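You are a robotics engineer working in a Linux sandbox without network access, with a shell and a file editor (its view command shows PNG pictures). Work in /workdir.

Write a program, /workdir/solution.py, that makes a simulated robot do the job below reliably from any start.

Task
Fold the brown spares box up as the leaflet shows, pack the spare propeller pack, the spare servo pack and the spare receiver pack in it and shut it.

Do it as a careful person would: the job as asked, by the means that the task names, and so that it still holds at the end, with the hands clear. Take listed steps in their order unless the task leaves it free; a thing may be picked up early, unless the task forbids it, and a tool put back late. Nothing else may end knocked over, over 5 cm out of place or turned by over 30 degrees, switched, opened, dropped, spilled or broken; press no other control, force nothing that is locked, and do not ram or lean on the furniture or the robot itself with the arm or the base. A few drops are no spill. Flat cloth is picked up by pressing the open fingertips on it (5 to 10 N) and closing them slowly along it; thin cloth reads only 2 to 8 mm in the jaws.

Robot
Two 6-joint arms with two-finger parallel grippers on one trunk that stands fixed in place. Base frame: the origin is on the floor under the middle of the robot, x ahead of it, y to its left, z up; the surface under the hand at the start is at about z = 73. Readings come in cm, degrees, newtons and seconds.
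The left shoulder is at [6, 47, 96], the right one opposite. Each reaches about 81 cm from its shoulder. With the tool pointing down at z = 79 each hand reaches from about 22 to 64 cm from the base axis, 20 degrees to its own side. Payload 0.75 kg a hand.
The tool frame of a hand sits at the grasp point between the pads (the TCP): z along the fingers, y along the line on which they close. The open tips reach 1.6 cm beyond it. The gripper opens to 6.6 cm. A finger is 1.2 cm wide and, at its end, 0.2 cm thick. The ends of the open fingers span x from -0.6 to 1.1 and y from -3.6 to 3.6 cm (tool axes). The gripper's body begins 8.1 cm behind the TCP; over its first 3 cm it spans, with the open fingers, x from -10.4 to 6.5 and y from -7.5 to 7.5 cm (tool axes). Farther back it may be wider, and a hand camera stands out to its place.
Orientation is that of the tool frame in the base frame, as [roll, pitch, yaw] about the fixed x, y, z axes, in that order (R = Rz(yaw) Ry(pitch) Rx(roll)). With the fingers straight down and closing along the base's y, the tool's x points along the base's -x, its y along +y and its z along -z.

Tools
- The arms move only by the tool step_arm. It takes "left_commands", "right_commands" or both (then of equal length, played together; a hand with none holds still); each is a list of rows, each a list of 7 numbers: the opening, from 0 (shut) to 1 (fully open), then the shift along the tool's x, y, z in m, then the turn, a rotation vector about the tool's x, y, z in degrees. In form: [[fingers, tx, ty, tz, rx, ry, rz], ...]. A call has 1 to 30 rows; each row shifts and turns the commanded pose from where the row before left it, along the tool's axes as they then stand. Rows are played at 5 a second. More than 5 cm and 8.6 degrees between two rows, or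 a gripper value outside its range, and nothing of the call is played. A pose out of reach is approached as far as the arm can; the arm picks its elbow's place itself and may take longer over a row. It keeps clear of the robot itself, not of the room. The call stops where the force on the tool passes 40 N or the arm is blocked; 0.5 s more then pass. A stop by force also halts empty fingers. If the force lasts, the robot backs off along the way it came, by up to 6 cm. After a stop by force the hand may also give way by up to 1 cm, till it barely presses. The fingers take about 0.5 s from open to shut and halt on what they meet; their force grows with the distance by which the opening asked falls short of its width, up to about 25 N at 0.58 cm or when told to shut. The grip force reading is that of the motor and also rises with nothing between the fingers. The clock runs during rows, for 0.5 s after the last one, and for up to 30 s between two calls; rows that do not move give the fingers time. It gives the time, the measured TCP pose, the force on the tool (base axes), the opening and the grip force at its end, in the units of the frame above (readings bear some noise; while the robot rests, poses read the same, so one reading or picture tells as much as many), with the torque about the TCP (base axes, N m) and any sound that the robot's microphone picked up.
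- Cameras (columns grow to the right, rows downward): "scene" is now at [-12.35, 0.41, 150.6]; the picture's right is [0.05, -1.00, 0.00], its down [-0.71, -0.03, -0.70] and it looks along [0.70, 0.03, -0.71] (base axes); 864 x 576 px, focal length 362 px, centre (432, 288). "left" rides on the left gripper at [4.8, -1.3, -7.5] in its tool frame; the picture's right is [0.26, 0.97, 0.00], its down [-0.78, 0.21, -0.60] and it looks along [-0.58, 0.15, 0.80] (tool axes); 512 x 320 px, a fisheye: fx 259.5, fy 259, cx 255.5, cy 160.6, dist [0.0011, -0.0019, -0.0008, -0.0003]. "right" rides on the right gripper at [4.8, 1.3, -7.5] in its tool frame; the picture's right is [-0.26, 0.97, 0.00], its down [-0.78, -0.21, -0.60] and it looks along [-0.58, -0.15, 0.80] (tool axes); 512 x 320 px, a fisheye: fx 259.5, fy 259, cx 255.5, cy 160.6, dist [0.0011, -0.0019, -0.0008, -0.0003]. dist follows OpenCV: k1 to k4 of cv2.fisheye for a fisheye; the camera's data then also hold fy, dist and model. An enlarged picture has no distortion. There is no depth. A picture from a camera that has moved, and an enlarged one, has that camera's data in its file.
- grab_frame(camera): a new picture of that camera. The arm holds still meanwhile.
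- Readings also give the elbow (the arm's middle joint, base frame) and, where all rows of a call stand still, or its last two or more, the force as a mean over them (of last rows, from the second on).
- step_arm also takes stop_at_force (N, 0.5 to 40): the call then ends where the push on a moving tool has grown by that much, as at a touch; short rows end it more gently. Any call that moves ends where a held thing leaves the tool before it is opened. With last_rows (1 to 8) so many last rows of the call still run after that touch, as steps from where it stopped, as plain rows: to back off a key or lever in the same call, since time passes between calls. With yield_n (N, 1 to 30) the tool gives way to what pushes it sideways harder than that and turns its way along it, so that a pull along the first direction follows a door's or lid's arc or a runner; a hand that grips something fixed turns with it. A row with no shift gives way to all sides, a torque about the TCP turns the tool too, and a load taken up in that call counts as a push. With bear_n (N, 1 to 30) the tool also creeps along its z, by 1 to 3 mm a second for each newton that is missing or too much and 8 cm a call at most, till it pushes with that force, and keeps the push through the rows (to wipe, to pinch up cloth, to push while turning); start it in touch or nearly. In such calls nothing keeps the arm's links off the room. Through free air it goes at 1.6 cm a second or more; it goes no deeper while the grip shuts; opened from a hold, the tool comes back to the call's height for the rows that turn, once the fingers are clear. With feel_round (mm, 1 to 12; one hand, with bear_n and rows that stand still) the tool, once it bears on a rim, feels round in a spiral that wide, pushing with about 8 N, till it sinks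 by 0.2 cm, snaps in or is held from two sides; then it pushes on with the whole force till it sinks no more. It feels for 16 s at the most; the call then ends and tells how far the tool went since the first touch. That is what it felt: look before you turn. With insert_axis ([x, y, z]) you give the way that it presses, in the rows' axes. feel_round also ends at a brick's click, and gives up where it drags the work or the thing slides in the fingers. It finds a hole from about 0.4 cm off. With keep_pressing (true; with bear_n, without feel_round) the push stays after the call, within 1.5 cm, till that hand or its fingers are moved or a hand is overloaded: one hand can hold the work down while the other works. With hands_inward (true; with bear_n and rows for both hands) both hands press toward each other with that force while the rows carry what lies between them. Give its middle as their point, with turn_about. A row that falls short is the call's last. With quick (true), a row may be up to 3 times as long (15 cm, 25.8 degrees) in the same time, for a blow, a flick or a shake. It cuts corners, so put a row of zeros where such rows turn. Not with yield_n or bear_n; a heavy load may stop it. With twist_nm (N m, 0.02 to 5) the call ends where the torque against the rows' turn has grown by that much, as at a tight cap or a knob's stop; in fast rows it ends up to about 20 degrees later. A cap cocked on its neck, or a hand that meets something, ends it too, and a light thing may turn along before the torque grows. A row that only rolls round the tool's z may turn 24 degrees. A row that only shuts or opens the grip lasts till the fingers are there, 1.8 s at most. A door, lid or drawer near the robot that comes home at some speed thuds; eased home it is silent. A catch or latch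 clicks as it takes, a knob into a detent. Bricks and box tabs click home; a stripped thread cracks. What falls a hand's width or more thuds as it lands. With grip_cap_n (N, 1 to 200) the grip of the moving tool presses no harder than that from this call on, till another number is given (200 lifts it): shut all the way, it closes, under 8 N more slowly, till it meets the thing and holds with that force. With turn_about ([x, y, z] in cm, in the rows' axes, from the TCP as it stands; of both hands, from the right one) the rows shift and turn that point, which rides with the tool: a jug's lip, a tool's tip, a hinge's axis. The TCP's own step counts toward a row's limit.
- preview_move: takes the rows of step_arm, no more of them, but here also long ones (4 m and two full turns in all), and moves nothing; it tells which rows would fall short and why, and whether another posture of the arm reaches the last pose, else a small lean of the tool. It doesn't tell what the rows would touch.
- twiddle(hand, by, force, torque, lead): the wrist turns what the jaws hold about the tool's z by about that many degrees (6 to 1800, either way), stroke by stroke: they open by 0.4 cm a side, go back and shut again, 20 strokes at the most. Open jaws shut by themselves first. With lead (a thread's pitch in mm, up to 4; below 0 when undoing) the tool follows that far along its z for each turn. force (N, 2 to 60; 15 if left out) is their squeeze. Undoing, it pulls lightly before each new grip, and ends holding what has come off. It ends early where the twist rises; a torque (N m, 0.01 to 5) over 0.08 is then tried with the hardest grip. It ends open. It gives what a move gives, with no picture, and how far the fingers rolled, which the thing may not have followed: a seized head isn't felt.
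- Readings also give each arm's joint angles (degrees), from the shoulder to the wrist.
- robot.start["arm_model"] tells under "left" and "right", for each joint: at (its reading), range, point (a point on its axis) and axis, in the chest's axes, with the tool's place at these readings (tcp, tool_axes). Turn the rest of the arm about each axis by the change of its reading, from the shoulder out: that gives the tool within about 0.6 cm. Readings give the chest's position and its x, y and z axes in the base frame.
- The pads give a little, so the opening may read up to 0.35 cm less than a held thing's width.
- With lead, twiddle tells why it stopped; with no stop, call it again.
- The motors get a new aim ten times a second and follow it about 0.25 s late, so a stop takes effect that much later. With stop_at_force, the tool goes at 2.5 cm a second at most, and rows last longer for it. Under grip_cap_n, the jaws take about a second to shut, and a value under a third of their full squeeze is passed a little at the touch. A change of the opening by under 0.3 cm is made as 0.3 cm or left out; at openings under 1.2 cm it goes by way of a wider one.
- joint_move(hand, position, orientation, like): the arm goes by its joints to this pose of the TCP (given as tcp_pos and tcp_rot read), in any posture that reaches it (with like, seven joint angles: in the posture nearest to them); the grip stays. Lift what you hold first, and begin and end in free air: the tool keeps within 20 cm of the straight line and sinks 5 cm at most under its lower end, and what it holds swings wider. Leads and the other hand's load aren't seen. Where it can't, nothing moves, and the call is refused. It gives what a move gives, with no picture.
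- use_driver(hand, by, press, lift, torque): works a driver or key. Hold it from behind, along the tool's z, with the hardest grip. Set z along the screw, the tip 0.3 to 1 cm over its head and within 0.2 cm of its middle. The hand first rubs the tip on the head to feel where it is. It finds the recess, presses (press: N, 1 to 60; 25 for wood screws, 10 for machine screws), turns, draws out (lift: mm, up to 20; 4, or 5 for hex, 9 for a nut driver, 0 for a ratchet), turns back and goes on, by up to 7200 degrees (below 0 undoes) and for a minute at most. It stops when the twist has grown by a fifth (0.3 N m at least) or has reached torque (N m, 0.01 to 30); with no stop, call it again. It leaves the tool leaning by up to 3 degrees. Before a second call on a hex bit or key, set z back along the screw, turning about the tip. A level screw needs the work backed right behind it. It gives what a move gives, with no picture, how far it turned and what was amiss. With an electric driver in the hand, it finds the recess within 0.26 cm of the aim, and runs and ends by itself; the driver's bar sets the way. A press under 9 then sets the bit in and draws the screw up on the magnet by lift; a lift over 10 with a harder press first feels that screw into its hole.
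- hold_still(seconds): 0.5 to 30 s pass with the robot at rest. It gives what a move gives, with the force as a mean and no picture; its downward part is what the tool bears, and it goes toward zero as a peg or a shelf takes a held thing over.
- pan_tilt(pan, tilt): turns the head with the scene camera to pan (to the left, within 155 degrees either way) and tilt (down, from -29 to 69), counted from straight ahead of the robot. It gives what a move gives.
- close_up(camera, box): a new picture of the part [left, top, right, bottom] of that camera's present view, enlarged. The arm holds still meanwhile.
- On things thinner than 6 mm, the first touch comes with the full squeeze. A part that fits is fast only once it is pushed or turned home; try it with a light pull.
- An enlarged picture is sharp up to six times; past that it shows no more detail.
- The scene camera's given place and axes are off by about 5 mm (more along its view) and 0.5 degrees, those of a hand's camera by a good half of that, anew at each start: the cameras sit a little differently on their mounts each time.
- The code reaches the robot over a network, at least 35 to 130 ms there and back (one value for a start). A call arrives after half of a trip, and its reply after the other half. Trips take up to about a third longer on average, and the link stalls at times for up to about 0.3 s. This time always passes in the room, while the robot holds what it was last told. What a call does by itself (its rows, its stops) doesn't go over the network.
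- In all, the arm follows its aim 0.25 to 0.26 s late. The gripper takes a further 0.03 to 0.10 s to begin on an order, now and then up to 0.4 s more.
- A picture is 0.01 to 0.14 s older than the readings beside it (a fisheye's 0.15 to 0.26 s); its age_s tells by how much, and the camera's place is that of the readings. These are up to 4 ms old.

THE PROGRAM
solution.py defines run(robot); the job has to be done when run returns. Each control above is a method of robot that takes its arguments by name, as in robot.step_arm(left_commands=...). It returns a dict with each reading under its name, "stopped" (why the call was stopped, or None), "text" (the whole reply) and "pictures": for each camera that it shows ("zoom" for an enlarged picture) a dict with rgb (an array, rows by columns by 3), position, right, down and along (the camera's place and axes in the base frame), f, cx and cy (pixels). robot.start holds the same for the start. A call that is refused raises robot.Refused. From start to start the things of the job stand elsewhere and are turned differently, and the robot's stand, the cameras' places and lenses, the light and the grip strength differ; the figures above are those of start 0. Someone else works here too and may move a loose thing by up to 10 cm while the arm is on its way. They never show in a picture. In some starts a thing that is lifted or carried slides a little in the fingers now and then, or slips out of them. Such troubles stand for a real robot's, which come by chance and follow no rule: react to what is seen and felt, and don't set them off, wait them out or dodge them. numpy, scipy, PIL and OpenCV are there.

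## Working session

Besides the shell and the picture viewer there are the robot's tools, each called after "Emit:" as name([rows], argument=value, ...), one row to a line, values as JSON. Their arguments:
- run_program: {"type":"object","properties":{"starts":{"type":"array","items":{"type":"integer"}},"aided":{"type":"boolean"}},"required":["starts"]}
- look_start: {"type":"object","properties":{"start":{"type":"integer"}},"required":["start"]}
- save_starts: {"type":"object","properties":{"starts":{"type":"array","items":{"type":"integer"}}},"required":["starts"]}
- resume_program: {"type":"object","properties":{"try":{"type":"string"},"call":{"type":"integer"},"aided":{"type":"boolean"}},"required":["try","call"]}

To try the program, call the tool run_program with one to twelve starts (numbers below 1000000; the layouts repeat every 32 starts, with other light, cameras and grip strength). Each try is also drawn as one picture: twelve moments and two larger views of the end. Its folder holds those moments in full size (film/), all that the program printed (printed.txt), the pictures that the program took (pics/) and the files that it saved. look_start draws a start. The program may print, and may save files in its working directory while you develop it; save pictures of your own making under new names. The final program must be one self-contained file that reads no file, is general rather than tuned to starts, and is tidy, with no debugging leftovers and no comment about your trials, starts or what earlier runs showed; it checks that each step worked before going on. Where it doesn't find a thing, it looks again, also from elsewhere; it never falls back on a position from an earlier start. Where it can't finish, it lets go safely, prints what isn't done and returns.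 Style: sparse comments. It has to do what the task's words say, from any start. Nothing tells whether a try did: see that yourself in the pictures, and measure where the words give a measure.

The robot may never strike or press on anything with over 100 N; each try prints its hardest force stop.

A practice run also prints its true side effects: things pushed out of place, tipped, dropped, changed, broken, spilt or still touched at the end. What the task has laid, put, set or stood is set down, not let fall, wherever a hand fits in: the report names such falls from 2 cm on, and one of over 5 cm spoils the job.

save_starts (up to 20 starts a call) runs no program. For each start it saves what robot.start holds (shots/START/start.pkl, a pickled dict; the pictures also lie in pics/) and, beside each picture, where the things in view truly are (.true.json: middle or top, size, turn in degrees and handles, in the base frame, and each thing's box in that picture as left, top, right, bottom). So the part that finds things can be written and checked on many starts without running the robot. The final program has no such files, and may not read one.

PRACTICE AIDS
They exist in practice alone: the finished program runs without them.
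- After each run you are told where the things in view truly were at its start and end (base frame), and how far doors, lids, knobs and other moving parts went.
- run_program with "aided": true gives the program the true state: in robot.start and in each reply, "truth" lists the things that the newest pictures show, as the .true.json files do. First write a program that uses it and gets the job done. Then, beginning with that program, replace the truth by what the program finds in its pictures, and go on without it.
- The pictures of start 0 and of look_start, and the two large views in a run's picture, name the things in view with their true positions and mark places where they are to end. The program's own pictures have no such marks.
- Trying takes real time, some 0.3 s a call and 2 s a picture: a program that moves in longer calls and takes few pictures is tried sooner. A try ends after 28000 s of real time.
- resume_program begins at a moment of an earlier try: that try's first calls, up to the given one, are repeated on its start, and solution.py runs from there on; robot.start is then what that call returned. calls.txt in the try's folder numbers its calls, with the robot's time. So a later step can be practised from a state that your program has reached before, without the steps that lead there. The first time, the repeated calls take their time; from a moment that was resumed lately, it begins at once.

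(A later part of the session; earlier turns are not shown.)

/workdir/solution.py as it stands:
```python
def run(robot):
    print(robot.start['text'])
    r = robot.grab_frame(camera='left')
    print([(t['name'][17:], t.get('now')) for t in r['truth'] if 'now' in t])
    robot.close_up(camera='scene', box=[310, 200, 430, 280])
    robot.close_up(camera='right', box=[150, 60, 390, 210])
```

Emit:
resume_program(try="125_start367", call=253, aided=true)

```text
start 367: the program ran to its end; ended at 389 s after 3 calls; force stops 1, the hardest at 40 N; side effects: spares box is still touched; picture: runs/136_start367/film.png
truly, at the start (base frame, cm): brown spares box middle [41.1, 14.0, 73.1], turned -172.0 degrees; spare propeller pack middle [50.9, -26.5, 73.9], turned -162.0 degrees; brown spares box inside top [41.2, 13.8, 73.3], turned -172.0 degrees; spare servo pack middle [56.8, 33.7, 74.0], turned 95.0 degrees; spare receiver pack middle [44.8, 43.8, 74.0], turned 141.0 degrees; brown spares box right back ear middle [31.8, 1.1, 73.1], turned to 0.0 degrees (shut 90.0, open 0.0); brown spares box right lid wing middle [34.3, -10.0, 73.1], turned to 0.0 degrees (shut 90.0, open 0.0); brown spares box inner wall middle [38.8, 30.7, 73.1], turned to 0.0 degrees (shut 90.0, open 0.0); brown spares box wall top middle [39.2, 28.1, 73.1], turned to -0.0 degrees (shut 90.0, open 0.0); brown spares box right side middle [30.2, 12.5, 73.1], turned to 0.0 degrees (shut 90.0, open 0.0); brown spares box back wall middle [42.7, 2.6, 73.1], turned to -0.0 degrees (shut 90.0, open 0.0); brown spares box front wall middle [39.5, 25.4, 73.1], turned to -0.0 degrees (shut 90.0, open 0.0); brown spares box lid middle [44.2, -8.3, 73.1], turned to 0.0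 degrees (shut 90.0, open 0.0); brown spares box left front ear middle [50.4, 27.1, 73.1], turned to -0.0 degrees (shut 90.0, open 0.0); brown spares box right front ear middle [28.6, 24.1, 73.1], turned to -0.0 degrees (shut 90.0, open 0.0); brown spares box lid flap middle [45.7, -18.8, 73.1], turned to 0.0 degrees (shut 90.0, open 0.0)
truly, at the end (base frame, cm): brown spares box middle [38.0, 3.9, 73.1], turned -179.0 degrees; spare propeller pack middle [57.8, -29.1, 73.9], turned -135.0 degrees; brown spares box inside top [38.0, 3.8, 73.3], turned -179.0 degrees; spare servo pack middle [56.8, 33.7, 74.0], turned 95.0 degrees; spare receiver pack middle [44.8, 43.8, 74.0], turned 141.0 degrees; brown spares box inner wall middle [37.7, 20.7, 74.0], turned to 6.7 degrees (shut 90.0, open 0.0); brown spares box wall top middle [37.7, 18.2, 73.2], turned to 11.1 degrees (shut 90.0, open 0.0); brown spares box back wall middle [38.2, -7.6, 73.1], turned to 0.0 degrees (shut 90.0, open 0.0); brown spares box front wall middle [37.8, 15.5, 73.2], turned to 0.1 degrees (shut 90.0, open 0.0); brown spares box left front ear middle [43.7, 12.8, 75.6], turned to 91.5 degrees (shut 90.0, open 0.0); brown spares box right front ear middle [32.0, 12.6, 75.6], turned to 91.5 degrees (shut 90.0, open 0.0); brown spares box right side middle [29.2, 3.8, 75.5], turned to 87.3 degrees (shut 90.0, open 0.0); brown spares box left side middle [46.7, 4.1, 75.5], turned to 87.3 degrees (shut 90.0, open 0.0); brown spares box left back ear middle [47.7, -7.2, 75.5], turned to -16.8 degrees (shut 90.0, open 0.0); brown spares box right back ear middle [28.6, -7.6, 75.5], turned to -17.1 degrees (shut 90.0, open 0.0); brown spares box lid middle [38.4, -18.6, 73.2], turned to -0.0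 degrees (shut 90.0, open 0.0)
truly, parts that move: brown spares box right back ear turns from 90 (shut) to 0 (open) degrees: 0 at the start, -17.1 to 0 on the way, -17.1 at the end; brown spares box right lid wing turns from 90 (shut) to 0 (open) degrees: 0 at the start, 0 to 0 on the way, 0 at the end; brown spares box inner wall turns from 90 (shut) to 0 (open) degrees: 0 at the start, 0 to 6.7 on the way, 6.7 at the end; brown spares box wall top turns from 90 (shut) to 0 (open) degrees: -0 at the start, -0 to 11.1 on the way, 11.1 at the end; brown spares box right side turns from 90 (shut) to 0 (open) degrees: 0 at the start, 0 to 87.4 on the way, 87.3 at the end; brown spares box back wall turns from 90 (shut) to 0 (open) degrees: -0 at the start, -0 to 0.1 on the way, 0 at the end; brown spares box front wall turns from 90 (shut) to 0 (open) degrees: -0 at the start, -0 to 0.6 on the way, 0.1 at the end; brown spares box lid turns from 90 (shut) to 0 (open) degrees: 0 at the start, -0.1 to 0 on the way, -0 at the end
time_s: 388.2
left_tcp_pos: [37.75, 20.8, 76.21]
left_tcp_rot: [-146.3, -1.2, -179.3]
left_wrist_force: [1.5, -5.3, 0.0]
left_moment: [-0.26, 0.0, 0.05]
left_finger_gap: 6.53
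left_gripper_force: 0.1
left_joint angles: [25.3, 30.6, 0.0, 119.5, 66.6, 33.5, -32.1]
left_elbow: [24.4, 38.31, 118.78]
right_tcp_pos: [38.71, -2.8, 75.06]
right_tcp_rot: [-177.3, 42.0, -87.2]
right_wrist_force: [-1.0, -2.2, 2.9]
right_moment: [0.04, -0.09, -0.08]
right_finger_gap: 6.59
right_gripper_force: 0.0
right_joint angles: [43.6, 45.2, 0.0, 94.8, 76.5, 29.3, -114.4]
right_elbow: [24.48, -29.4, 112.9]
left joints allow a turn about the tool's z of: [140.0, -200.0]
right joints allow a turn about the tool's z of: [290.0, -60.0]
chest position: [-0.01, -0.03, 95.98]
chest axes: [[1.0, -0.0001, 0.0001], [0.0001, 1.0, 0.0001], [-0.0001, -0.0001, 1.0]]
head pan, tilt: [0.1, 55.0]
stops so far: 1, the hardest at 40 N
stopped in row 6 (left hand): the force on the tool passed its limit at 40 N (the readings are from after the stop); the commanded pose is now the measured one
[('inner wall', 6.7), ('wall top', 11.1), ('back wall', 0.0), ('front wall', 0.1), ('left front ear', 91.5), ('right front ear', 91.5), ('right side', 87.3), ('left side', 87.3), ('left back ear', -16.8), ('right back ear', -17.1), ('lid', -0.0)]
```

Emit:
resume_program(try="125_start367", call=254, aided=true)

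```text
start 367: the program ran to its end; ended at 390 s after 3 calls; force stops 1, the hardest at 40 N; side effects: spares box is still touched; picture: runs/137_start367/film.png
truly, at the start (base frame, cm): brown spares box middle [41.1, 14.0, 73.1], turned -172.0 degrees; spare propeller pack middle [50.9, -26.5, 73.9], turned -162.0 degrees; brown spares box inside top [41.2, 13.8, 73.3], turned -172.0 degrees; spare servo pack middle [56.8, 33.7, 74.0], turned 95.0 degrees; spare receiver pack middle [44.8, 43.8, 74.0], turned 141.0 degrees; brown spares box right back ear middle [31.8, 1.1, 73.1], turned to 0.0 degrees (shut 90.0, open 0.0); brown spares box right lid wing middle [34.3, -10.0, 73.1], turned to 0.0 degrees (shut 90.0, open 0.0); brown spares box inner wall middle [38.8, 30.7, 73.1], turned to 0.0 degrees (shut 90.0, open 0.0); brown spares box wall top middle [39.2, 28.1, 73.1], turned to -0.0 degrees (shut 90.0, open 0.0); brown spares box right side middle [30.2, 12.5, 73.1], turned to 0.0 degrees (shut 90.0, open 0.0); brown spares box back wall middle [42.7, 2.6, 73.1], turned to -0.0 degrees (shut 90.0, open 0.0); brown spares box front wall middle [39.5, 25.4, 73.1], turned to -0.0 degrees (shut 90.0, open 0.0); brown spares box lid middle [44.2, -8.3, 73.1], turned to 0.0 degrees (shut 90.0, open 0.0); brown spares box left front ear middle [50.4, 27.1, 73.1], turned to -0.0 degrees (shut 90.0, open 0.0); brown spares box right front ear middle [28.6, 24.1, 73.1], turned to -0.0 degrees (shut 90.0, open 0.0); brown spares box lid flap middle [45.7, -18.8, 73.1], turned to 0.0 degrees (shut 90.0, open 0.0)
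truly, at the end (base frame, cm): brown spares box middle [38.0, 3.9, 73.1], turned -179.0 degrees; spare propeller pack middle [57.8, -29.1, 73.9], turned -135.0 degrees; brown spares box inside top [38.0, 3.7, 73.3], turned -179.0 degrees; spare servo pack middle [56.8, 33.7, 74.0], turned 95.0 degrees; spare receiver pack middle [44.8, 43.8, 74.0], turned 141.0 degrees; brown spares box inner wall middle [37.7, 20.7, 74.0], turned to 6.7 degrees (shut 90.0, open 0.0); brown spares box wall top middle [37.7, 18.1, 73.2], turned to 11.1 degrees (shut 90.0, open 0.0); brown spares box back wall middle [38.2, -7.6, 73.1], turned to 0.0 degrees (shut 90.0, open 0.0); brown spares box front wall middle [37.8, 15.4, 73.2], turned to 0.1 degrees (shut 90.0, open 0.0); brown spares box left front ear middle [43.7, 12.8, 75.6], turned to 91.5 degrees (shut 90.0, open 0.0); brown spares box right front ear middle [32.0, 12.6, 75.6], turned to 91.5 degrees (shut 90.0, open 0.0); brown spares box left side middle [46.7, 4.1, 75.5], turned to 87.3 degrees (shut 90.0, open 0.0); brown spares box right side middle [29.2, 3.8, 75.5], turned to 87.3 degrees (shut 90.0, open 0.0); brown spares box left back ear middle [47.7, -7.3, 75.5], turned to -16.8 degrees (shut 90.0, open 0.0); brown spares box right back ear middle [28.6, -7.6, 75.5], turned to -17.1 degrees (shut 90.0, open 0.0); brown spares box lid middle [38.4, -18.6, 73.2], turned to -0.0 degrees (shut 90.0, open 0.0)
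truly, parts that move: brown spares box right back ear turns from 90 (shut) to 0 (open) degrees: 0 at the start, -17.1 to 0 on the way, -17.1 at the end; brown spares box right lid wing turns from 90 (shut) to 0 (open) degrees: 0 at the start, 0 to 0 on the way, 0 at the end; brown spares box inner wall turns from 90 (shut) to 0 (open) degrees: 0 at the start, 0 to 6.7 on the way, 6.7 at the end; brown spares box wall top turns from 90 (shut) to 0 (open) degrees: -0 at the start, -0 to 11.1 on the way, 11.1 at the end; brown spares box right side turns from 90 (shut) to 0 (open) degrees: 0 at the start, 0 to 87.3 on the way, 87.3 at the end; brown spares box back wall turns from 90 (shut) to 0 (open) degrees: -0 at the start, -0 to -0 on the way, 0 at the end; brown spares box front wall turns from 90 (shut) to 0 (open) degrees: -0 at the start, -0 to 0.1 on the way, 0.1 at the end; brown spares box lid turns from 90 (shut) to 0 (open) degrees: 0 at the start, 0 to 0 on the way, -0 at the end
time_s: 389.8
left_tcp_pos: [37.73, 20.91, 76.21]
left_tcp_rot: [-146.5, -1.1, -179.5]
left_wrist_force: [1.0, -3.0, -1.4]
left_mean force: [1.76, -3.07, -1.42]
left_moment: [-0.02, 0.0, -0.01]
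left_finger_gap: 6.55
left_gripper_force: 0.2
left_joint angles: [25.2, 30.5, 0.0, 119.5, 66.2, 33.5, -32.1]
left_elbow: [24.39, 38.29, 118.8]
right_tcp_pos: [38.74, -2.81, 75.08]
right_tcp_rot: [-177.4, 41.8, -87.3]
right_wrist_force: [-0.7, -0.5, 1.4]
right_mean force: [-0.84, 0.16, 2.25]
right_moment: [0.05, -0.16, 0.07]
right_finger_gap: 6.6
right_gripper_force: 0.0
right_joint angles: [43.6, 45.2, 0.0, 94.7, 75.7, 29.3, -113.6]
right_elbow: [24.5, -29.39, 112.91]
left joints allow a turn about the tool's z of: [140.0, -200.0]
right joints allow a turn about the tool's z of: [290.0, -60.0]
chest position: [-0.01, -0.02, 95.98]
chest axes: [[1.0, 0.0, 0.0001], [0.0, 1.0, 0.0], [-0.0001, 0.0, 1.0]]
head pan, tilt: [0.1, 55.0]
stops so far: 1, the hardest at 40 N
[('inner wall', 6.7), ('wall top', 11.1), ('back wall', 0.0), ('front wall', 0.1), ('left front ear', 91.5), ('right front ear', 91.5), ('left side', 87.3), ('right side', 87.3), ('left back ear', -16.8), ('right back ear', -17.1), ('lid', -0.0)]
```

```bash
cd /workdir && python3 dev/final.py; wc -l solution.py; awk 'length>170' solution.py | wc -l; grep -n "note(\|fmt(\|log\b" solution.py | grep -v "np.log" ; python3 -m py_compile solution.py && cp solution.py bak/sol_138.py && cp -r src bak/src_138 && diff bak/sol_123.py solution.py
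```

```text
undefined {'cv2', 'itertools', 'np', 'contextlib', 're', 'functools', 'Rot'}
unused attrs set()
unused def run
unused globals set()
1790 lines
1790 solution.py
0
493a494,500
> def moved_by(scans):
>     moved = {name for scan in scans for name in scan[0]}
>     for name in NAMES:
>         moved |= {name} if PANELS[name][0] in moved else set()
>     return [NAMES.index(name) for name in moved]
> 
> 
522,525c529
<         moved = set(options[0])
<         for name in NAMES:
<             moved |= {name} if PANELS[name][0] in moved else set()
<         moved = [NAMES.index(name) for name in moved]
---
>         moved = moved_by([options])
534c538
<     def fit(self, views, reaches=(.6, .4, .25), creases=True):
---
>     def fit(self, views, reaches=(.6, .4, .25), creases=True, panels=None):
547c551
<             found = [Edges(shape(x), view, reach) for view in views]
---
>             found = [Edges(shape(x), view, reach, panels) for view in views]
553a558,568
>     def match(self, views, scans):
>         """Fits the pose and then the creases. A second round goes by the panels whose angles are not in doubt."""
>         for reaches, panels in (((2, 1, .5), None), ((3, 2, 1, .5), np.setdiff1d(range(len(NAMES)), moved_by(scans)))):
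>             self.fit(views, reaches, False, panels)
>             for scan in scans:
>                 self.scan(views, scan)
>             share = self.fit(views)
>             if share > .68:
>                 break
>         return share
> 
774,781c789,792
<             box.fit(views, (2, 1, .5), False)
<             for enough in (.68, .5):
<                 for scan in scans:
<                     box.scan(views, scan)
<                 if box.fit(views) > enough:
<                     if attempt == 2:
<                         raise Stuck('the box was lost from sight')
<                     return
---
>             if box.match(views, scans) > .5:
>                 if attempt == 2:
>                     raise Stuck('the box was lost from sight')
>                 return
1683c1694
<     for y, z, gap in ((-8.3, z - .1, 3.6), (-7.7, z - .2, 3.6), (-7.5, 9, 3.6), (-7.6, 8.2, 3.5), (-7.7, 7.3, 3.3), (-7.8, 6.3, 2.9), (-7.9, 5.45, 2.5)):
---
>     for y, z, gap in ((-8.3, z - .1, 3.6), (-7.7, z - .2, 3.6), (-7.5, 9.2, 3.1), (-7.6, 8.2, 3.1), (-7.7, 7.3, 3.1), (-7.8, 6.3, 2.8), (-7.9, 5.45, 2.5)):
```

Emit:
run_program(starts=[413,445,400,403,406,410,417,420,423,427,430,437])

```text
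start 413: the program ran to its end; ended at 1008 s after 531 calls; force stops 0; side effects: none; picture: runs/138_start413/film.png
truly, at the start (base frame, cm): brown spares box middle [41.4, 6.1, 73.1], turned 151.0 degrees; spare propeller pack middle [34.3, -35.6, 73.9], turned -62.0 degrees; brown spares box inside top [41.4, 6.0, 73.3], turned 151.0 degrees; spare servo pack middle [30.3, 26.2, 74.0], turned 106.0 degrees; spare receiver pack middle [56.8, 28.0, 74.0], turned -168.0 degrees; brown spares box lid middle [30.5, -13.5, 73.1], turned to 0.0 degrees (shut 90.0, open 0.0); brown spares box right side middle [31.8, 11.5, 73.1], turned to 0.0 degrees (shut 90.0, open 0.0); brown spares box left lid wing middle [39.1, -18.7, 73.1], turned to 0.0 degrees (shut 90.0, open 0.0); brown spares box back wall middle [35.8, -3.9, 73.1], turned to -0.0 degrees (shut 90.0, open 0.0); brown spares box right front ear middle [37.6, 21.8, 73.1], turned to -0.0 degrees (shut 90.0, open 0.0); brown spares box right lid wing middle [21.6, -8.9, 73.1], turned to 0.0 degrees (shut 90.0, open 0.0); brown spares box left back ear middle [45.5, -9.2, 73.1], turned to 0.0 degrees (shut 90.0, open 0.0); brown spares box lid flap middle [25.3, -22.7, 73.1], turned to 0.0 degrees (shut 90.0, open 0.0); brown spares box right back ear middle [26.3, 1.5, 73.1], turned to 0.0 degrees (shut 90.0, open 0.0); brown spares box front wall middle [47.1, 16.2, 73.1], turned to -0.0 degrees (shut 90.0, open 0.0); brown spares box wall top middle [48.4, 18.6, 73.1], turned to -0.0 degrees (shut 90.0, open 0.0)
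truly, at the end (base frame, cm): brown spares box middle [37.1, 4.0, 73.1], turned 173.0 degrees; brown spares box inside top [37.1, 3.8, 73.3], turned 173.0 degrees; brown spares box right front ear middle [32.6, 13.5, 75.5], turned to 89.6 degrees (shut 90.0, open 0.0); brown spares box wall top middle [38.3, 12.8, 77.9], turned to 85.5 degrees (shut 90.0, open 0.0); brown spares box front wall middle [38.3, 13.1, 75.5], turned to 89.4 degrees (shut 90.0, open 0.0); brown spares box inner wall middle [38.2, 12.4, 75.6], turned to 93.6 degrees (shut 90.0, open 0.0); brown spares box lid flap middle [38.2, 12.0, 75.4], turned to 85.4 degrees (shut 90.0, open 0.0); brown spares box right side middle [28.6, 5.1, 75.5], turned to 90.1 degrees (shut 90.0, open 0.0)
truly, parts that move: brown spares box lid turns from 90 (shut) to 0 (open) degrees: 0 at the start, -6.9 to 94.3 on the way, 94.3 at the end; brown spares box right side turns from 90 (shut) to 0 (open) degrees: 0 at the start, 0 to 149.9 on the way, 90.1 at the end; brown spares box left lid wing turns from 90 (shut) to 0 (open) degrees: 0 at the start, 0 to 153.7 on the way, 91.9 at the end; brown spares box back wall turns from 90 (shut) to 0 (open) degrees: -0 at the start, -0.2 to 90.6 on the way, 87.4 at the end; brown spares box right front ear turns from 90 (shut) to 0 (open) degrees: -0 at the start, -39.2 to 159.4 on the way, 89.6 at the end; brown spares box right lid wing turns from 90 (shut) to 0 (open) degrees: 0 at the start, -0.2 to 154.1 on the way, 92.1 at the end; brown spares box left back ear turns from 90 (shut) to 0 (open) degrees: 0 at the start, -29.1 to 158.4 on the way, 89.4 at the end; brown spares box lid flap turns from 90 (shut) to 0 (open) degrees: 0 at the start, -65.2 to 109.8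 on the way, 85.4 at the end
The box is folded, packed and shut.

start 445: the program ran to its end; ended at 990 s after 543 calls; force stops 0; side effects: none; picture: runs/138_start445/film.png
truly, at the start (base frame, cm): brown spares box middle [41.4, 6.1, 73.1], turned 151.0 degrees; spare propeller pack middle [34.3, -35.6, 73.9], turned -62.0 degrees; brown spares box inside top [41.4, 6.0, 73.3], turned 151.0 degrees; spare servo pack middle [30.3, 26.2, 74.0], turned 106.0 degrees; spare receiver pack middle [56.8, 28.0, 74.0], turned -168.0 degrees; brown spares box right front ear middle [37.6, 21.8, 73.1], turned to -0.0 degrees (shut 90.0, open 0.0); brown spares box inner wall middle [49.7, 20.9, 73.1], turned to 0.0 degrees (shut 90.0, open 0.0); brown spares box wall top middle [48.4, 18.6, 73.1], turned to -0.0 degrees (shut 90.0, open 0.0); brown spares box front wall middle [47.1, 16.2, 73.1], turned to -0.0 degrees (shut 90.0, open 0.0); brown spares box right side middle [31.8, 11.5, 73.1], turned to 0.0 degrees (shut 90.0, open 0.0); brown spares box lid middle [30.5, -13.5, 73.1], turned to 0.0 degrees (shut 90.0, open 0.0); brown spares box back wall middle [35.8, -3.9, 73.1], turned to -0.0 degrees (shut 90.0, open 0.0); brown spares box left lid wing middle [39.1, -18.7, 73.1], turned to 0.0 degrees (shut 90.0, open 0.0); brown spares box right lid wing middle [21.6, -8.9, 73.1], turned to 0.0 degrees (shut 90.0, open 0.0); brown spares box left back ear middle [45.5, -9.2, 73.1], turned to 0.0 degrees (shut 90.0, open 0.0); brown spares box lid flap middle [25.3, -22.7, 73.1], turned to 0.0 degrees (shut 90.0, open 0.0)
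truly, at the end (base frame, cm): brown spares box middle [37.6, 4.6, 73.1], turned 173.0 degrees; brown spares box inside top [37.6, 4.4, 73.3], turned 173.0 degrees; brown spares box right front ear middle [32.9, 14.0, 75.5], turned to 89.6 degrees (shut 90.0, open 0.0); brown spares box wall top middle [38.6, 13.4, 77.9], turned to 84.3 degrees (shut 90.0, open 0.0); brown spares box front wall middle [38.7, 13.7, 75.5], turned to 89.4 degrees (shut 90.0, open 0.0); brown spares box inner wall middle [38.6, 13.0, 75.6], turned to 94.8 degrees (shut 90.0, open 0.0); brown spares box lid flap middle [38.5, 12.5, 75.3], turned to 85.0 degrees (shut 90.0, open 0.0); brown spares box right side middle [29.0, 5.6, 75.5], turned to 89.9 degrees (shut 90.0, open 0.0); brown spares box right lid wing middle [29.5, 5.0, 75.7], turned to 93.2 degrees (shut 90.0, open 0.0)
truly, parts that move: brown spares box right front ear turns from 90 (shut) to 0 (open) degrees: -0 at the start, -41.3 to 158.5 on the way, 89.6 at the end; brown spares box inner wall turns from 90 (shut) to 0 (open) degrees: 0 at the start, -0.5 to 110.4 on the way, 94.8 at the end; brown spares box wall top turns from 90 (shut) to 0 (open) degrees: -0 at the start, -0 to 90.2 on the way, 84.3 at the end; brown spares box front wall turns from 90 (shut) to 0 (open) degrees: -0 at the start, -0 to 90.6 on the way, 89.4 at the end; brown spares box right side turns from 90 (shut) to 0 (open) degrees: 0 at the start, 0 to 150.4 on the way, 89.9 at the end; brown spares box lid turns from 90 (shut) to 0 (open) degrees: 0 at the start, -7.1 to 94.7 on the way, 94.7 at the end; brown spares box back wall turns from 90 (shut) to 0 (open) degrees: -0 at the start, -0.5 to 90.6 on the way, 87.5 at the end; brown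 spares box left lid wing turns from 90 (shut) to 0 (open) degrees: 0 at the start, 0 to 153.4 on the way, 91.9 at the end
The box is folded, packed and shut.

start 400: the program ran to its end; ended at 924 s after 485 calls; force stops 0; side effects: none; picture: runs/138_start400/film.png
truly, at the start (base frame, cm): brown spares box middle [47.6, 16.3, 73.1], turned 164.0 degrees; spare propeller pack middle [44.0, -27.0, 73.9], turned 56.0 degrees; brown spares box inside top [47.5, 16.1, 73.3], turned 164.0 degrees; spare servo pack middle [44.5, 45.2, 74.0], turned -53.0 degrees; spare receiver pack middle [60.6, 40.3, 74.0], turned 44.0 degrees; brown spares box right lid wing middle [31.8, -3.0, 73.1], turned to 0.0 degrees (shut 90.0, open 0.0); brown spares box lid middle [41.5, -5.4, 73.1], turned to 0.0 degrees (shut 90.0, open 0.0); brown spares box right back ear middle [33.9, 8.2, 73.1], turned to 0.0 degrees (shut 90.0, open 0.0); brown spares box back wall middle [44.5, 5.2, 73.1], turned to -0.0 degrees (shut 90.0, open 0.0); brown spares box lid flap middle [38.7, -15.6, 73.1], turned to 0.0 degrees (shut 90.0, open 0.0); brown spares box right front ear middle [40.1, 30.6, 73.1], turned to -0.0 degrees (shut 90.0, open 0.0); brown spares box inner wall middle [52.1, 32.5, 73.1], turned to 0.0 degrees (shut 90.0, open 0.0); brown spares box left lid wing middle [51.1, -8.4, 73.1], turned to 0.0 degrees (shut 90.0, open 0.0); brown spares box wall top middle [51.4, 30.0, 73.1], turned to -0.0 degrees (shut 90.0, open 0.0); brown spares box front wall middle [50.7, 27.4, 73.1], turned to -0.0 degrees (shut 90.0, open 0.0); brown spares box left back ear middle [55.1, 2.3, 73.1], turned to 0.0 degrees (shut 90.0, open 0.0)
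truly, at the end (base frame, cm): brown spares box middle [37.1, 3.9, 73.1], turned 173.0 degrees; brown spares box inside top [37.1, 3.8, 73.3], turned 173.0 degrees; brown spares box right front ear middle [32.5, 13.4, 75.5], turned to 89.6 degrees (shut 90.0, open 0.0); brown spares box wall top middle [38.2, 12.7, 77.9], turned to 86.2 degrees (shut 90.0, open 0.0); brown spares box front wall middle [38.2, 13.0, 75.5], turned to 89.4 degrees (shut 90.0, open 0.0); brown spares box inner wall middle [38.1, 12.3, 75.6], turned to 92.9 degrees (shut 90.0, open 0.0); brown spares box lid flap middle [38.1, 11.9, 75.4], turned to 85.2 degrees (shut 90.0, open 0.0)
truly, parts that move: brown spares box right lid wing turns from 90 (shut) to 0 (open) degrees: 0 at the start, -0.2 to 154.5 on the way, 92.2 at the end; brown spares box lid turns from 90 (shut) to 0 (open) degrees: 0 at the start, -7.1 to 94.4 on the way, 94.4 at the end; brown spares box right back ear turns from 90 (shut) to 0 (open) degrees: 0 at the start, -58 to 159.5 on the way, 89.4 at the end; brown spares box back wall turns from 90 (shut) to 0 (open) degrees: -0 at the start, -0.2 to 90.6 on the way, 87.4 at the end; brown spares box lid flap turns from 90 (shut) to 0 (open) degrees: 0 at the start, -63.1 to 101.5 on the way, 85.2 at the end; brown spares box right front ear turns from 90 (shut) to 0 (open) degrees: -0 at the start, -58 to 160 on the way, 89.6 at the end; brown spares box inner wall turns from 90 (shut) to 0 (open) degrees: 0 at the start, 0 to 100.9 on the way, 92.9 at the end; brown spares box left lid wing turns from 90 (shut) to 0 (open) degrees: 0 at the start, 0 to 154.3 on the way, 92.1 at the end
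The box is folded, packed and shut.

start 403: the program ran to its end; ended at 948 s after 503 calls; force stops 0; side effects: none; picture: runs/138_start403/film.png
truly, at the start (base frame, cm): brown spares box middle [34.5, -3.0, 73.1], turned -150.0 degrees; spare propeller pack middle [47.0, -43.8, 73.9], turned 129.0 degrees; brown spares box inside top [34.6, -3.2, 73.3], turned -150.0 degrees; spare servo pack middle [34.7, 29.9, 74.0], turned -36.0 degrees; spare receiver pack middle [44.8, 23.7, 74.0], turned -137.0 degrees; brown spares box back wall middle [40.3, -13.0, 73.1], turned to -0.0 degrees (shut 90.0, open 0.0); brown spares box right back ear middle [30.8, -18.5, 73.1], turned to 0.0 degrees (shut 90.0, open 0.0); brown spares box lid middle [45.9, -22.5, 73.1], turned to 0.0 degrees (shut 90.0, open 0.0); brown spares box right lid wing middle [37.4, -27.8, 73.1], turned to 0.0 degrees (shut 90.0, open 0.0); brown spares box left front ear middle [38.1, 12.7, 73.1], turned to -0.0 degrees (shut 90.0, open 0.0); brown spares box inner wall middle [26.0, 11.5, 73.1], turned to 0.0 degrees (shut 90.0, open 0.0); brown spares box wall top middle [27.3, 9.2, 73.1], turned to -0.0 degrees (shut 90.0, open 0.0); brown spares box left back ear middle [49.8, -7.4, 73.1], turned to 0.0 degrees (shut 90.0, open 0.0); brown spares box front wall middle [28.7, 6.9, 73.1], turned to -0.0 degrees (shut 90.0, open 0.0); brown spares box right side middle [25.0, -8.6, 73.1], turned to 0.0 degrees (shut 90.0, open 0.0); brown spares box left lid wing middle [54.7, -17.7, 73.1], turned to 0.0 degrees (shut 90.0, open 0.0)
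truly, at the end (base frame, cm): brown spares box middle [37.5, 4.4, 73.1], turned 174.0 degrees; brown spares box inside top [37.5, 4.2, 73.3], turned 174.0 degrees; brown spares box wall top middle [38.4, 13.2, 77.9], turned to 87.2 degrees (shut 90.0, open 0.0); brown spares box front wall middle [38.4, 13.5, 75.5], turned to 89.4 degrees (shut 90.0, open 0.0); brown spares box inner wall middle [38.3, 12.8, 75.6], turned to 91.9 degrees (shut 90.0, open 0.0); brown spares box lid flap middle [38.3, 12.3, 75.5], turned to 85.6 degrees (shut 90.0, open 0.0); brown spares box right side middle [28.9, 5.2, 75.5], turned to 90.9 degrees (shut 90.0, open 0.0)
truly, parts that move: brown spares box back wall turns from 90 (shut) to 0 (open) degrees: -0 at the start, -0.9 to 90.5 on the way, 87.4 at the end; brown spares box right back ear turns from 90 (shut) to 0 (open) degrees: 0 at the start, -49.9 to 158.1 on the way, 89.5 at the end; brown spares box lid turns from 90 (shut) to 0 (open) degrees: 0 at the start, -7.4 to 94.1 on the way, 94.1 at the end; brown spares box right lid wing turns from 90 (shut) to 0 (open) degrees: 0 at the start, 0 to 153.8 on the way, 92 at the end; brown spares box left front ear turns from 90 (shut) to 0 (open) degrees: -0 at the start, -34.1 to 160.4 on the way, 89.6 at the end; brown spares box inner wall turns from 90 (shut) to 0 (open) degrees: 0 at the start, 0 to 100.9 on the way, 91.9 at the end; brown spares box wall top turns from 90 (shut) to 0 (open) degrees: -0 at the start, -0 to 90.3 on the way, 87.2 at the end; brown spares box left back ear turns from 90 (shut) to 0 (open) degrees: 0 at the start, -34.1 to 157.5 on the way, 89.4 at the end
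The box is folded, packed and shut.

start 406: the program ran to its end; ended at 987 s after 525 calls; force stops 0; side effects: none; picture: runs/138_start406/film.png
truly, at the start (base frame, cm): brown spares box middle [48.0, 0.5, 73.1], turned -173.0 degrees; spare propeller pack middle [38.5, -38.8, 73.9], turned 112.0 degrees; brown spares box inside top [48.1, 0.3, 73.3], turned -173.0 degrees; spare servo pack middle [33.7, 28.1, 74.0], turned 169.0 degrees; spare receiver pack middle [66.0, 23.9, 74.0], turned 19.0 degrees; brown spares box inner wall middle [46.0, 17.2, 73.1], turned to 0.0 degrees (shut 90.0, open 0.0); brown spares box wall top middle [46.3, 14.6, 73.1], turned to -0.0 degrees (shut 90.0, open 0.0); brown spares box front wall middle [46.6, 11.9, 73.1], turned to -0.0 degrees (shut 90.0, open 0.0); brown spares box right front ear middle [35.7, 10.8, 73.1], turned to -0.0 degrees (shut 90.0, open 0.0); brown spares box left front ear middle [57.5, 13.5, 73.1], turned to -0.0 degrees (shut 90.0, open 0.0); brown spares box right back ear middle [38.5, -12.2, 73.1], turned to 0.0 degrees (shut 90.0, open 0.0); brown spares box right side middle [37.1, -0.9, 73.1], turned to 0.0 degrees (shut 90.0, open 0.0); brown spares box right lid wing middle [40.9, -23.4, 73.1], turned to 0.0 degrees (shut 90.0, open 0.0); brown spares box back wall middle [49.4, -11.0, 73.1], turned to -0.0 degrees (shut 90.0, open 0.0); brown spares box lid middle [50.8, -21.9, 73.1], turned to 0.0 degrees (shut 90.0, open 0.0); brown spares box left side middle [59.0, 1.8, 73.1], turned to 0.0 degrees (shut 90.0, open 0.0)
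truly, at the end (base frame, cm): brown spares box middle [36.4, 3.6, 73.1], turned 174.0 degrees; brown spares box inside top [36.4, 3.4, 73.3], turned 174.0 degrees; brown spares box right front ear middle [31.7, 13.0, 75.5], turned to 89.6 degrees (shut 90.0, open 0.0); brown spares box wall top middle [37.4, 12.4, 77.9], turned to 84.7 degrees (shut 90.0, open 0.0); brown spares box front wall middle [37.5, 12.7, 75.5], turned to 89.4 degrees (shut 90.0, open 0.0); brown spares box inner wall middle [37.4, 12.0, 75.6], turned to 94.4 degrees (shut 90.0, open 0.0); brown spares box lid flap middle [37.3, 11.5, 75.4], turned to 85.4 degrees (shut 90.0, open 0.0)
truly, parts that move: brown spares box inner wall turns from 90 (shut) to 0 (open) degrees: 0 at the start, 0 to 109 on the way, 94.4 at the end; brown spares box wall top turns from 90 (shut) to 0 (open) degrees: -0 at the start, -0 to 90 on the way, 84.7 at the end; brown spares box front wall turns from 90 (shut) to 0 (open) degrees: -0 at the start, -0.1 to 90.6 on the way, 89.4 at the end; brown spares box right front ear turns from 90 (shut) to 0 (open) degrees: -0 at the start, -65.4 to 159.9 on the way, 89.6 at the end; brown spares box left front ear turns from 90 (shut) to 0 (open) degrees: -0 at the start, -35.8 to 159.8 on the way, 89.6 at the end; brown spares box right back ear turns from 90 (shut) to 0 (open) degrees: 0 at the start, -65.4 to 159.7 on the way, 89.4 at the end; brown spares box right side turns from 90 (shut) to 0 (open) degrees: 0 at the start, 0 to 157.2 on the way, 89.8 at the end; brown spares box right lid wing turns from 90 (shut) to 0 (open) degrees: 0 at the start, -0.4 to 153.7 on the way, 91.7 at the end
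The box is folded, packed and shut.

start 410: the program ran to its end; ended at 926 s after 496 calls; force stops 0; side effects: none; picture: runs/138_start410/film.png
truly, at the start (base frame, cm): brown spares box middle [44.3, 6.5, 73.1], turned -178.0 degrees; spare propeller pack middle [32.7, -39.0, 73.9], turned 3.0 degrees; brown spares box inside top [44.3, 6.3, 73.3], turned -178.0 degrees; spare servo pack middle [26.6, 7.2, 74.0], turned -95.0 degrees; spare receiver pack middle [43.2, 34.3, 74.0], turned 86.0 degrees; brown spares box wall top middle [43.7, 20.7, 73.1], turned to -0.0 degrees (shut 90.0, open 0.0); brown spares box front wall middle [43.8, 18.0, 73.1], turned to -0.0 degrees (shut 90.0, open 0.0); brown spares box inner wall middle [43.5, 23.3, 73.1], turned to 0.0 degrees (shut 90.0, open 0.0); brown spares box right front ear middle [32.8, 17.7, 73.1], turned to -0.0 degrees (shut 90.0, open 0.0); brown spares box left front ear middle [54.8, 18.7, 73.1], turned to -0.0 degrees (shut 90.0, open 0.0); brown spares box right side middle [33.3, 6.0, 73.1], turned to 0.0 degrees (shut 90.0, open 0.0); brown spares box left side middle [55.3, 6.9, 73.1], turned to 0.0 degrees (shut 90.0, open 0.0); brown spares box right back ear middle [33.8, -5.5, 73.1], turned to 0.0 degrees (shut 90.0, open 0.0); brown spares box right lid wing middle [35.2, -16.8, 73.1], turned to 0.0 degrees (shut 90.0, open 0.0); brown spares box back wall middle [44.8, -5.1, 73.1], turned to -0.0 degrees (shut 90.0, open 0.0); brown spares box lid middle [45.2, -16.0, 73.1], turned to 0.0 degrees (shut 90.0, open 0.0)
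truly, at the end (base frame, cm): brown spares box middle [36.6, 4.7, 73.1], turned 174.0 degrees; brown spares box inside top [36.5, 4.5, 73.3], turned 174.0 degrees; brown spares box wall top middle [37.5, 13.5, 77.9], turned to 85.4 degrees (shut 90.0, open 0.0); brown spares box front wall middle [37.5, 13.8, 75.5], turned to 89.4 degrees (shut 90.0, open 0.0); brown spares box inner wall middle [37.4, 13.1, 75.6], turned to 93.7 degrees (shut 90.0, open 0.0); brown spares box lid flap middle [37.4, 12.7, 75.5], turned to 85.6 degrees (shut 90.0, open 0.0)
truly, parts that move: brown spares box wall top turns from 90 (shut) to 0 (open) degrees: -0 at the start, -0.1 to 89.9 on the way, 85.4 at the end; brown spares box front wall turns from 90 (shut) to 0 (open) degrees: -0 at the start, -0 to 90.5 on the way, 89.4 at the end; brown spares box inner wall turns from 90 (shut) to 0 (open) degrees: 0 at the start, -0.1 to 108.4 on the way, 93.7 at the end; brown spares box right front ear turns from 90 (shut) to 0 (open) degrees: -0 at the start, -34.6 to 159.6 on the way, 89.6 at the end; brown spares box left front ear turns from 90 (shut) to 0 (open) degrees: -0 at the start, -32.4 to 159.3 on the way, 89.6 at the end; brown spares box right side turns from 90 (shut) to 0 (open) degrees: 0 at the start, 0 to 148.5 on the way, 90.1 at the end; brown spares box left side turns from 90 (shut) to 0 (open) degrees: 0 at the start, 0 to 148.1 on the way, 90.6 at the end; brown spares box right back ear turns from 90 (shut) to 0 (open) degrees: 0 at the start, -34.6 to 159.9 on the way, 89.4 at the end
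The box is folded, packed and shut.

start 417: the program ran to its end; ended at 926 s after 484 calls; force stops 0; side effects: none; picture: runs/138_start417/film.png
truly, at the start (base frame, cm): brown spares box middle [43.8, 7.8, 73.1], turned -174.0 degrees; spare propeller pack middle [42.7, -34.8, 73.9], turned -165.0 degrees; brown spares box inside top [43.8, 7.6, 73.3], turned -174.0 degrees; spare servo pack middle [37.0, 32.9, 74.0], turned 39.0 degrees; spare receiver pack middle [47.3, 41.4, 74.0], turned 45.0 degrees; brown spares box right back ear middle [34.0, -4.7, 73.1], turned to 0.0 degrees (shut 90.0, open 0.0); brown spares box right side middle [32.8, 6.7, 73.1], turned to 0.0 degrees (shut 90.0, open 0.0); brown spares box right lid wing middle [36.1, -15.9, 73.1], turned to 0.0 degrees (shut 90.0, open 0.0); brown spares box back wall middle [44.9, -3.7, 73.1], turned to -0.0 degrees (shut 90.0, open 0.0); brown spares box right front ear middle [31.7, 18.4, 73.1], turned to -0.0 degrees (shut 90.0, open 0.0); brown spares box inner wall middle [42.1, 24.6, 73.1], turned to 0.0 degrees (shut 90.0, open 0.0); brown spares box wall top middle [42.4, 22.0, 73.1], turned to -0.0 degrees (shut 90.0, open 0.0); brown spares box front wall middle [42.6, 19.3, 73.1], turned to -0.0 degrees (shut 90.0, open 0.0); brown spares box lid middle [46.0, -14.6, 73.1], turned to 0.0 degrees (shut 90.0, open 0.0); brown spares box left front ear middle [53.6, 20.6, 73.1], turned to -0.0 degrees (shut 90.0, open 0.0); brown spares box left back ear middle [55.9, -2.5, 73.1], turned to 0.0 degrees (shut 90.0, open 0.0)
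truly, at the end (base frame, cm): brown spares box middle [36.8, 4.0, 73.1], turned 174.0 degrees; brown spares box inside top [36.8, 3.8, 73.3], turned 174.0 degrees; brown spares box right front ear middle [32.0, 13.4, 75.5], turned to 89.6 degrees (shut 90.0, open 0.0); brown spares box wall top middle [37.7, 12.8, 77.9], turned to 84.1 degrees (shut 90.0, open 0.0); brown spares box front wall middle [37.8, 13.1, 75.5], turned to 89.4 degrees (shut 90.0, open 0.0); brown spares box inner wall middle [37.7, 12.4, 75.6], turned to 95.0 degrees (shut 90.0, open 0.0); brown spares box lid flap middle [37.7, 12.0, 75.3], turned to 85.4 degrees (shut 90.0, open 0.0)
truly, parts that move: brown spares box right back ear turns from 90 (shut) to 0 (open) degrees: 0 at the start, -29.8 to 160 on the way, 90.8 at the end; brown spares box right side turns from 90 (shut) to 0 (open) degrees: 0 at the start, 0 to 147.4 on the way, 89.7 at the end; brown spares box right lid wing turns from 90 (shut) to 0 (open) degrees: 0 at the start, 0 to 154.3 on the way, 92.3 at the end; brown spares box back wall turns from 90 (shut) to 0 (open) degrees: -0 at the start, -0.6 to 90.6 on the way, 87.6 at the end; brown spares box right front ear turns from 90 (shut) to 0 (open) degrees: -0 at the start, -29.8 to 159.7 on the way, 89.6 at the end; brown spares box inner wall turns from 90 (shut) to 0 (open) degrees: 0 at the start, -0.1 to 109.8 on the way, 95 at the end; brown spares box wall top turns from 90 (shut) to 0 (open) degrees: -0 at the start, -0.1 to 91 on the way, 84.1 at the end; brown spares box front wall turns from 90 (shut) to 0 (open) degrees: -0 at the start, -0 to 90.6 on the way, 89.4 at the end
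The box is folded, packed and shut.

start 420: the program ran to its end; ended at 1010 s after 529 calls; force stops 0; side effects: none; picture: runs/138_start420/film.png
truly, at the start (base frame, cm): brown spares box middle [42.9, -5.6, 73.1], turned -162.0 degrees; spare propeller pack middle [31.2, -31.4, 73.9], turned -58.0 degrees; brown spares box inside top [43.0, -5.7, 73.3], turned -162.0 degrees; spare servo pack middle [32.3, 23.9, 74.0], turned 156.0 degrees; spare receiver pack middle [48.7, 22.0, 74.0], turned -69.0 degrees; brown spares box right back ear middle [36.1, -19.9, 73.1], turned to 0.0 degrees (shut 90.0, open 0.0); brown spares box back wall middle [46.5, -16.5, 73.1], turned to -0.0 degrees (shut 90.0, open 0.0); brown spares box right lid wing middle [40.6, -30.4, 73.1], turned to 0.0 degrees (shut 90.0, open 0.0); brown spares box right side middle [32.4, -9.0, 73.1], turned to 0.0 degrees (shut 90.0, open 0.0); brown spares box inner wall middle [37.6, 10.4, 73.1], turned to 0.0 degrees (shut 90.0, open 0.0); brown spares box wall top middle [38.4, 7.9, 73.1], turned to -0.0 degrees (shut 90.0, open 0.0); brown spares box lid middle [50.0, -27.0, 73.1], turned to 0.0 degrees (shut 90.0, open 0.0); brown spares box front wall middle [39.3, 5.4, 73.1], turned to -0.0 degrees (shut 90.0, open 0.0); brown spares box right front ear middle [28.8, 2.1, 73.1], turned to -0.0 degrees (shut 90.0, open 0.0); brown spares box left front ear middle [49.7, 9.0, 73.1], turned to -0.0 degrees (shut 90.0, open 0.0); brown spares box left back ear middle [56.9, -13.0, 73.1], turned to 0.0 degrees (shut 90.0, open 0.0)
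truly, at the end (base frame, cm): brown spares box middle [37.1, 4.4, 73.1], turned 174.0 degrees; brown spares box inside top [37.1, 4.2, 73.3], turned 174.0 degrees; brown spares box wall top middle [38.1, 13.2, 77.9], turned to 86.6 degrees (shut 90.0, open 0.0); brown spares box front wall middle [38.1, 13.5, 75.5], turned to 89.4 degrees (shut 90.0, open 0.0); brown spares box inner wall middle [38.0, 12.8, 75.6], turned to 92.5 degrees (shut 90.0, open 0.0); brown spares box lid flap middle [38.0, 12.4, 75.4], turned to 85.2 degrees (shut 90.0, open 0.0)
truly, parts that move: brown spares box right back ear turns from 90 (shut) to 0 (open) degrees: 0 at the start, -52.9 to 159.7 on the way, 89.4 at the end; brown spares box back wall turns from 90 (shut) to 0 (open) degrees: -0 at the start, -0.4 to 90.6 on the way, 87.5 at the end; brown spares box right lid wing turns from 90 (shut) to 0 (open) degrees: 0 at the start, -0.1 to 155.4 on the way, 92.9 at the end; brown spares box right side turns from 90 (shut) to 0 (open) degrees: 0 at the start, 0 to 153.7 on the way, 90.3 at the end; brown spares box inner wall turns from 90 (shut) to 0 (open) degrees: 0 at the start, 0 to 101.8 on the way, 92.5 at the end; brown spares box wall top turns from 90 (shut) to 0 (open) degrees: -0 at the start, -0 to 90.8 on the way, 86.6 at the end; brown spares box lid turns from 90 (shut) to 0 (open) degrees: 0 at the start, -7.2 to 94.4 on the way, 94.4 at the end; brown spares box front wall turns from 90 (shut) to 0 (open) degrees: -0 at the start, -0 to 90.6 on the way, 89.4 at the end
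The box is folded, packed and shut.

start 423: the program ran to its end; ended at 908 s after 495 calls; force stops 0; side effects: none; picture: runs/138_start423/film.png
truly, at the start (base frame, cm): brown spares box middle [44.3, 7.3, 73.1], turned 161.0 degrees; spare propeller pack middle [54.0, -32.3, 73.9], turned 141.0 degrees; brown spares box inside top [44.2, 7.1, 73.3], turned 161.0 degrees; spare servo pack middle [31.0, 34.2, 74.0], turned 143.0 degrees; spare receiver pack middle [46.6, 37.5, 74.0], turned -49.0 degrees; brown spares box right front ear middle [37.7, 22.0, 73.1], turned to -0.0 degrees (shut 90.0, open 0.0); brown spares box lid middle [36.9, -14.0, 73.1], turned to 0.0 degrees (shut 90.0, open 0.0); brown spares box right lid wing middle [27.3, -11.0, 73.1], turned to 0.0 degrees (shut 90.0, open 0.0); brown spares box back wall middle [40.5, -3.6, 73.1], turned to -0.0 degrees (shut 90.0, open 0.0); brown spares box inner wall middle [49.8, 23.2, 73.1], turned to 0.0 degrees (shut 90.0, open 0.0); brown spares box wall top middle [48.9, 20.7, 73.1], turned to -0.0 degrees (shut 90.0, open 0.0); brown spares box right back ear middle [30.1, 0.0, 73.1], turned to 0.0 degrees (shut 90.0, open 0.0); brown spares box front wall middle [48.0, 18.2, 73.1], turned to -0.0 degrees (shut 90.0, open 0.0); brown spares box lid flap middle [33.5, -24.0, 73.1], turned to 0.0 degrees (shut 90.0, open 0.0); brown spares box right side middle [33.8, 10.9, 73.1], turned to 0.0 degrees (shut 90.0, open 0.0); brown spares box left lid wing middle [46.3, -17.6, 73.1], turned to 0.0 degrees (shut 90.0, open 0.0)
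truly, at the end (base frame, cm): brown spares box middle [36.8, 3.8, 73.1], turned 173.0 degrees; brown spares box inside top [36.8, 3.6, 73.3], turned 173.0 degrees; brown spares box wall top middle [37.8, 12.6, 77.9], turned to 84.0 degrees (shut 90.0, open 0.0); brown spares box front wall middle [37.8, 12.9, 75.5], turned to 89.4 degrees (shut 90.0, open 0.0); brown spares box inner wall middle [37.7, 12.2, 75.6], turned to 95.1 degrees (shut 90.0, open 0.0); brown spares box lid flap middle [37.7, 11.8, 75.5], turned to 85.9 degrees (shut 90.0, open 0.0)
truly, parts that move: brown spares box right front ear turns from 90 (shut) to 0 (open) degrees: -0 at the start, -42.3 to 159.4 on the way, 89.6 at the end; brown spares box lid turns from 90 (shut) to 0 (open) degrees: 0 at the start, -7.3 to 93.8 on the way, 93.8 at the end; brown spares box right lid wing turns from 90 (shut) to 0 (open) degrees: 0 at the start, -0.3 to 153.3 on the way, 91.7 at the end; brown spares box back wall turns from 90 (shut) to 0 (open) degrees: -0 at the start, -0.1 to 90.6 on the way, 87.5 at the end; brown spares box inner wall turns from 90 (shut) to 0 (open) degrees: 0 at the start, 0 to 109.2 on the way, 95.1 at the end; brown spares box wall top turns from 90 (shut) to 0 (open) degrees: -0 at the start, -0 to 89.2 on the way, 84 at the end; brown spares box right back ear turns from 90 (shut) to 0 (open) degrees: 0 at the start, -42.2 to 159 on the way, 90.5 at the end; brown spares box front wall turns from 90 (shut) to 0 (open) degrees: -0 at the start, -0 to 90.6 on the way, 89.4 at the end
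The box is folded, packed and shut.

start 427: the program ran to its end; ended at 956 s after 511 calls; force stops 0; side effects: none; picture: runs/138_start427/film.png
truly, at the start (base frame, cm): brown spares box middle [41.3, 14.2, 73.1], turned -170.0 degrees; spare propeller pack middle [38.3, -30.1, 73.9], turned 26.0 degrees; brown spares box inside top [41.4, 14.1, 73.3], turned -170.0 degrees; spare servo pack middle [36.1, 42.8, 74.0], turned 11.0 degrees; spare receiver pack middle [52.6, 42.2, 74.0], turned 148.0 degrees; brown spares box right back ear middle [32.6, 1.0, 73.1], turned to 0.0 degrees (shut 90.0, open 0.0); brown spares box right lid wing middle [35.5, -10.0, 73.1], turned to 0.0 degrees (shut 90.0, open 0.0); brown spares box right side middle [30.5, 12.3, 73.1], turned to 0.0 degrees (shut 90.0, open 0.0); brown spares box back wall middle [43.4, 2.9, 73.1], turned to -0.0 degrees (shut 90.0, open 0.0); brown spares box inner wall middle [38.3, 30.8, 73.1], turned to 0.0 degrees (shut 90.0, open 0.0); brown spares box wall top middle [38.8, 28.2, 73.1], turned to -0.0 degrees (shut 90.0, open 0.0); brown spares box left front ear middle [50.1, 27.8, 73.1], turned to -0.0 degrees (shut 90.0, open 0.0); brown spares box lid middle [45.4, -7.9, 73.1], turned to 0.0 degrees (shut 90.0, open 0.0); brown spares box front wall middle [39.3, 25.6, 73.1], turned to -0.0 degrees (shut 90.0, open 0.0); brown spares box right front ear middle [28.4, 23.8, 73.1], turned to -0.0 degrees (shut 90.0, open 0.0); brown spares box left back ear middle [54.2, 4.9, 73.1], turned to 0.0 degrees (shut 90.0, open 0.0)
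truly, at the end (base frame, cm): brown spares box middle [36.4, 4.1, 73.1], turned 175.0 degrees; brown spares box inside top [36.4, 3.9, 73.3], turned 175.0 degrees; brown spares box wall top middle [37.2, 12.9, 77.9], turned to 86.1 degrees (shut 90.0, open 0.0); brown spares box front wall middle [37.2, 13.2, 75.5], turned to 89.4 degrees (shut 90.0, open 0.0); brown spares box inner wall middle [37.2, 12.5, 75.6], turned to 93.0 degrees (shut 90.0, open 0.0); brown spares box lid flap middle [37.1, 12.1, 75.6], turned to 85.9 degrees (shut 90.0, open 0.0)
truly, parts that move: brown spares box right back ear turns from 90 (shut) to 0 (open) degrees: 0 at the start, -36.9 to 160 on the way, 89.5 at the end; brown spares box right lid wing turns from 90 (shut) to 0 (open) degrees: 0 at the start, 0 to 153.1 on the way, 91.5 at the end; brown spares box right side turns from 90 (shut) to 0 (open) degrees: 0 at the start, 0 to 149.1 on the way, 90.8 at the end; brown spares box back wall turns from 90 (shut) to 0 (open) degrees: -0 at the start, -0.4 to 90.6 on the way, 87.4 at the end; brown spares box inner wall turns from 90 (shut) to 0 (open) degrees: 0 at the start, 0 to 100.9 on the way, 93 at the end; brown spares box wall top turns from 90 (shut) to 0 (open) degrees: -0 at the start, -0 to 89.3 on the way, 86.1 at the end; brown spares box left front ear turns from 90 (shut) to 0 (open) degrees: -0 at the start, -38.9 to 159 on the way, 89.6 at the end; brown spares box lid turns from 90 (shut) to 0 (open) degrees: 0 at the start, -7.2 to 93.8 on the way, 93.8 at the end
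pack the propeller pack: the propeller pack does not lie in its place
The box is folded, packed and shut.

start 430: the program ran to its end; ended at 937 s after 490 calls; force stops 0; side effects: none; picture: runs/138_start430/film.png
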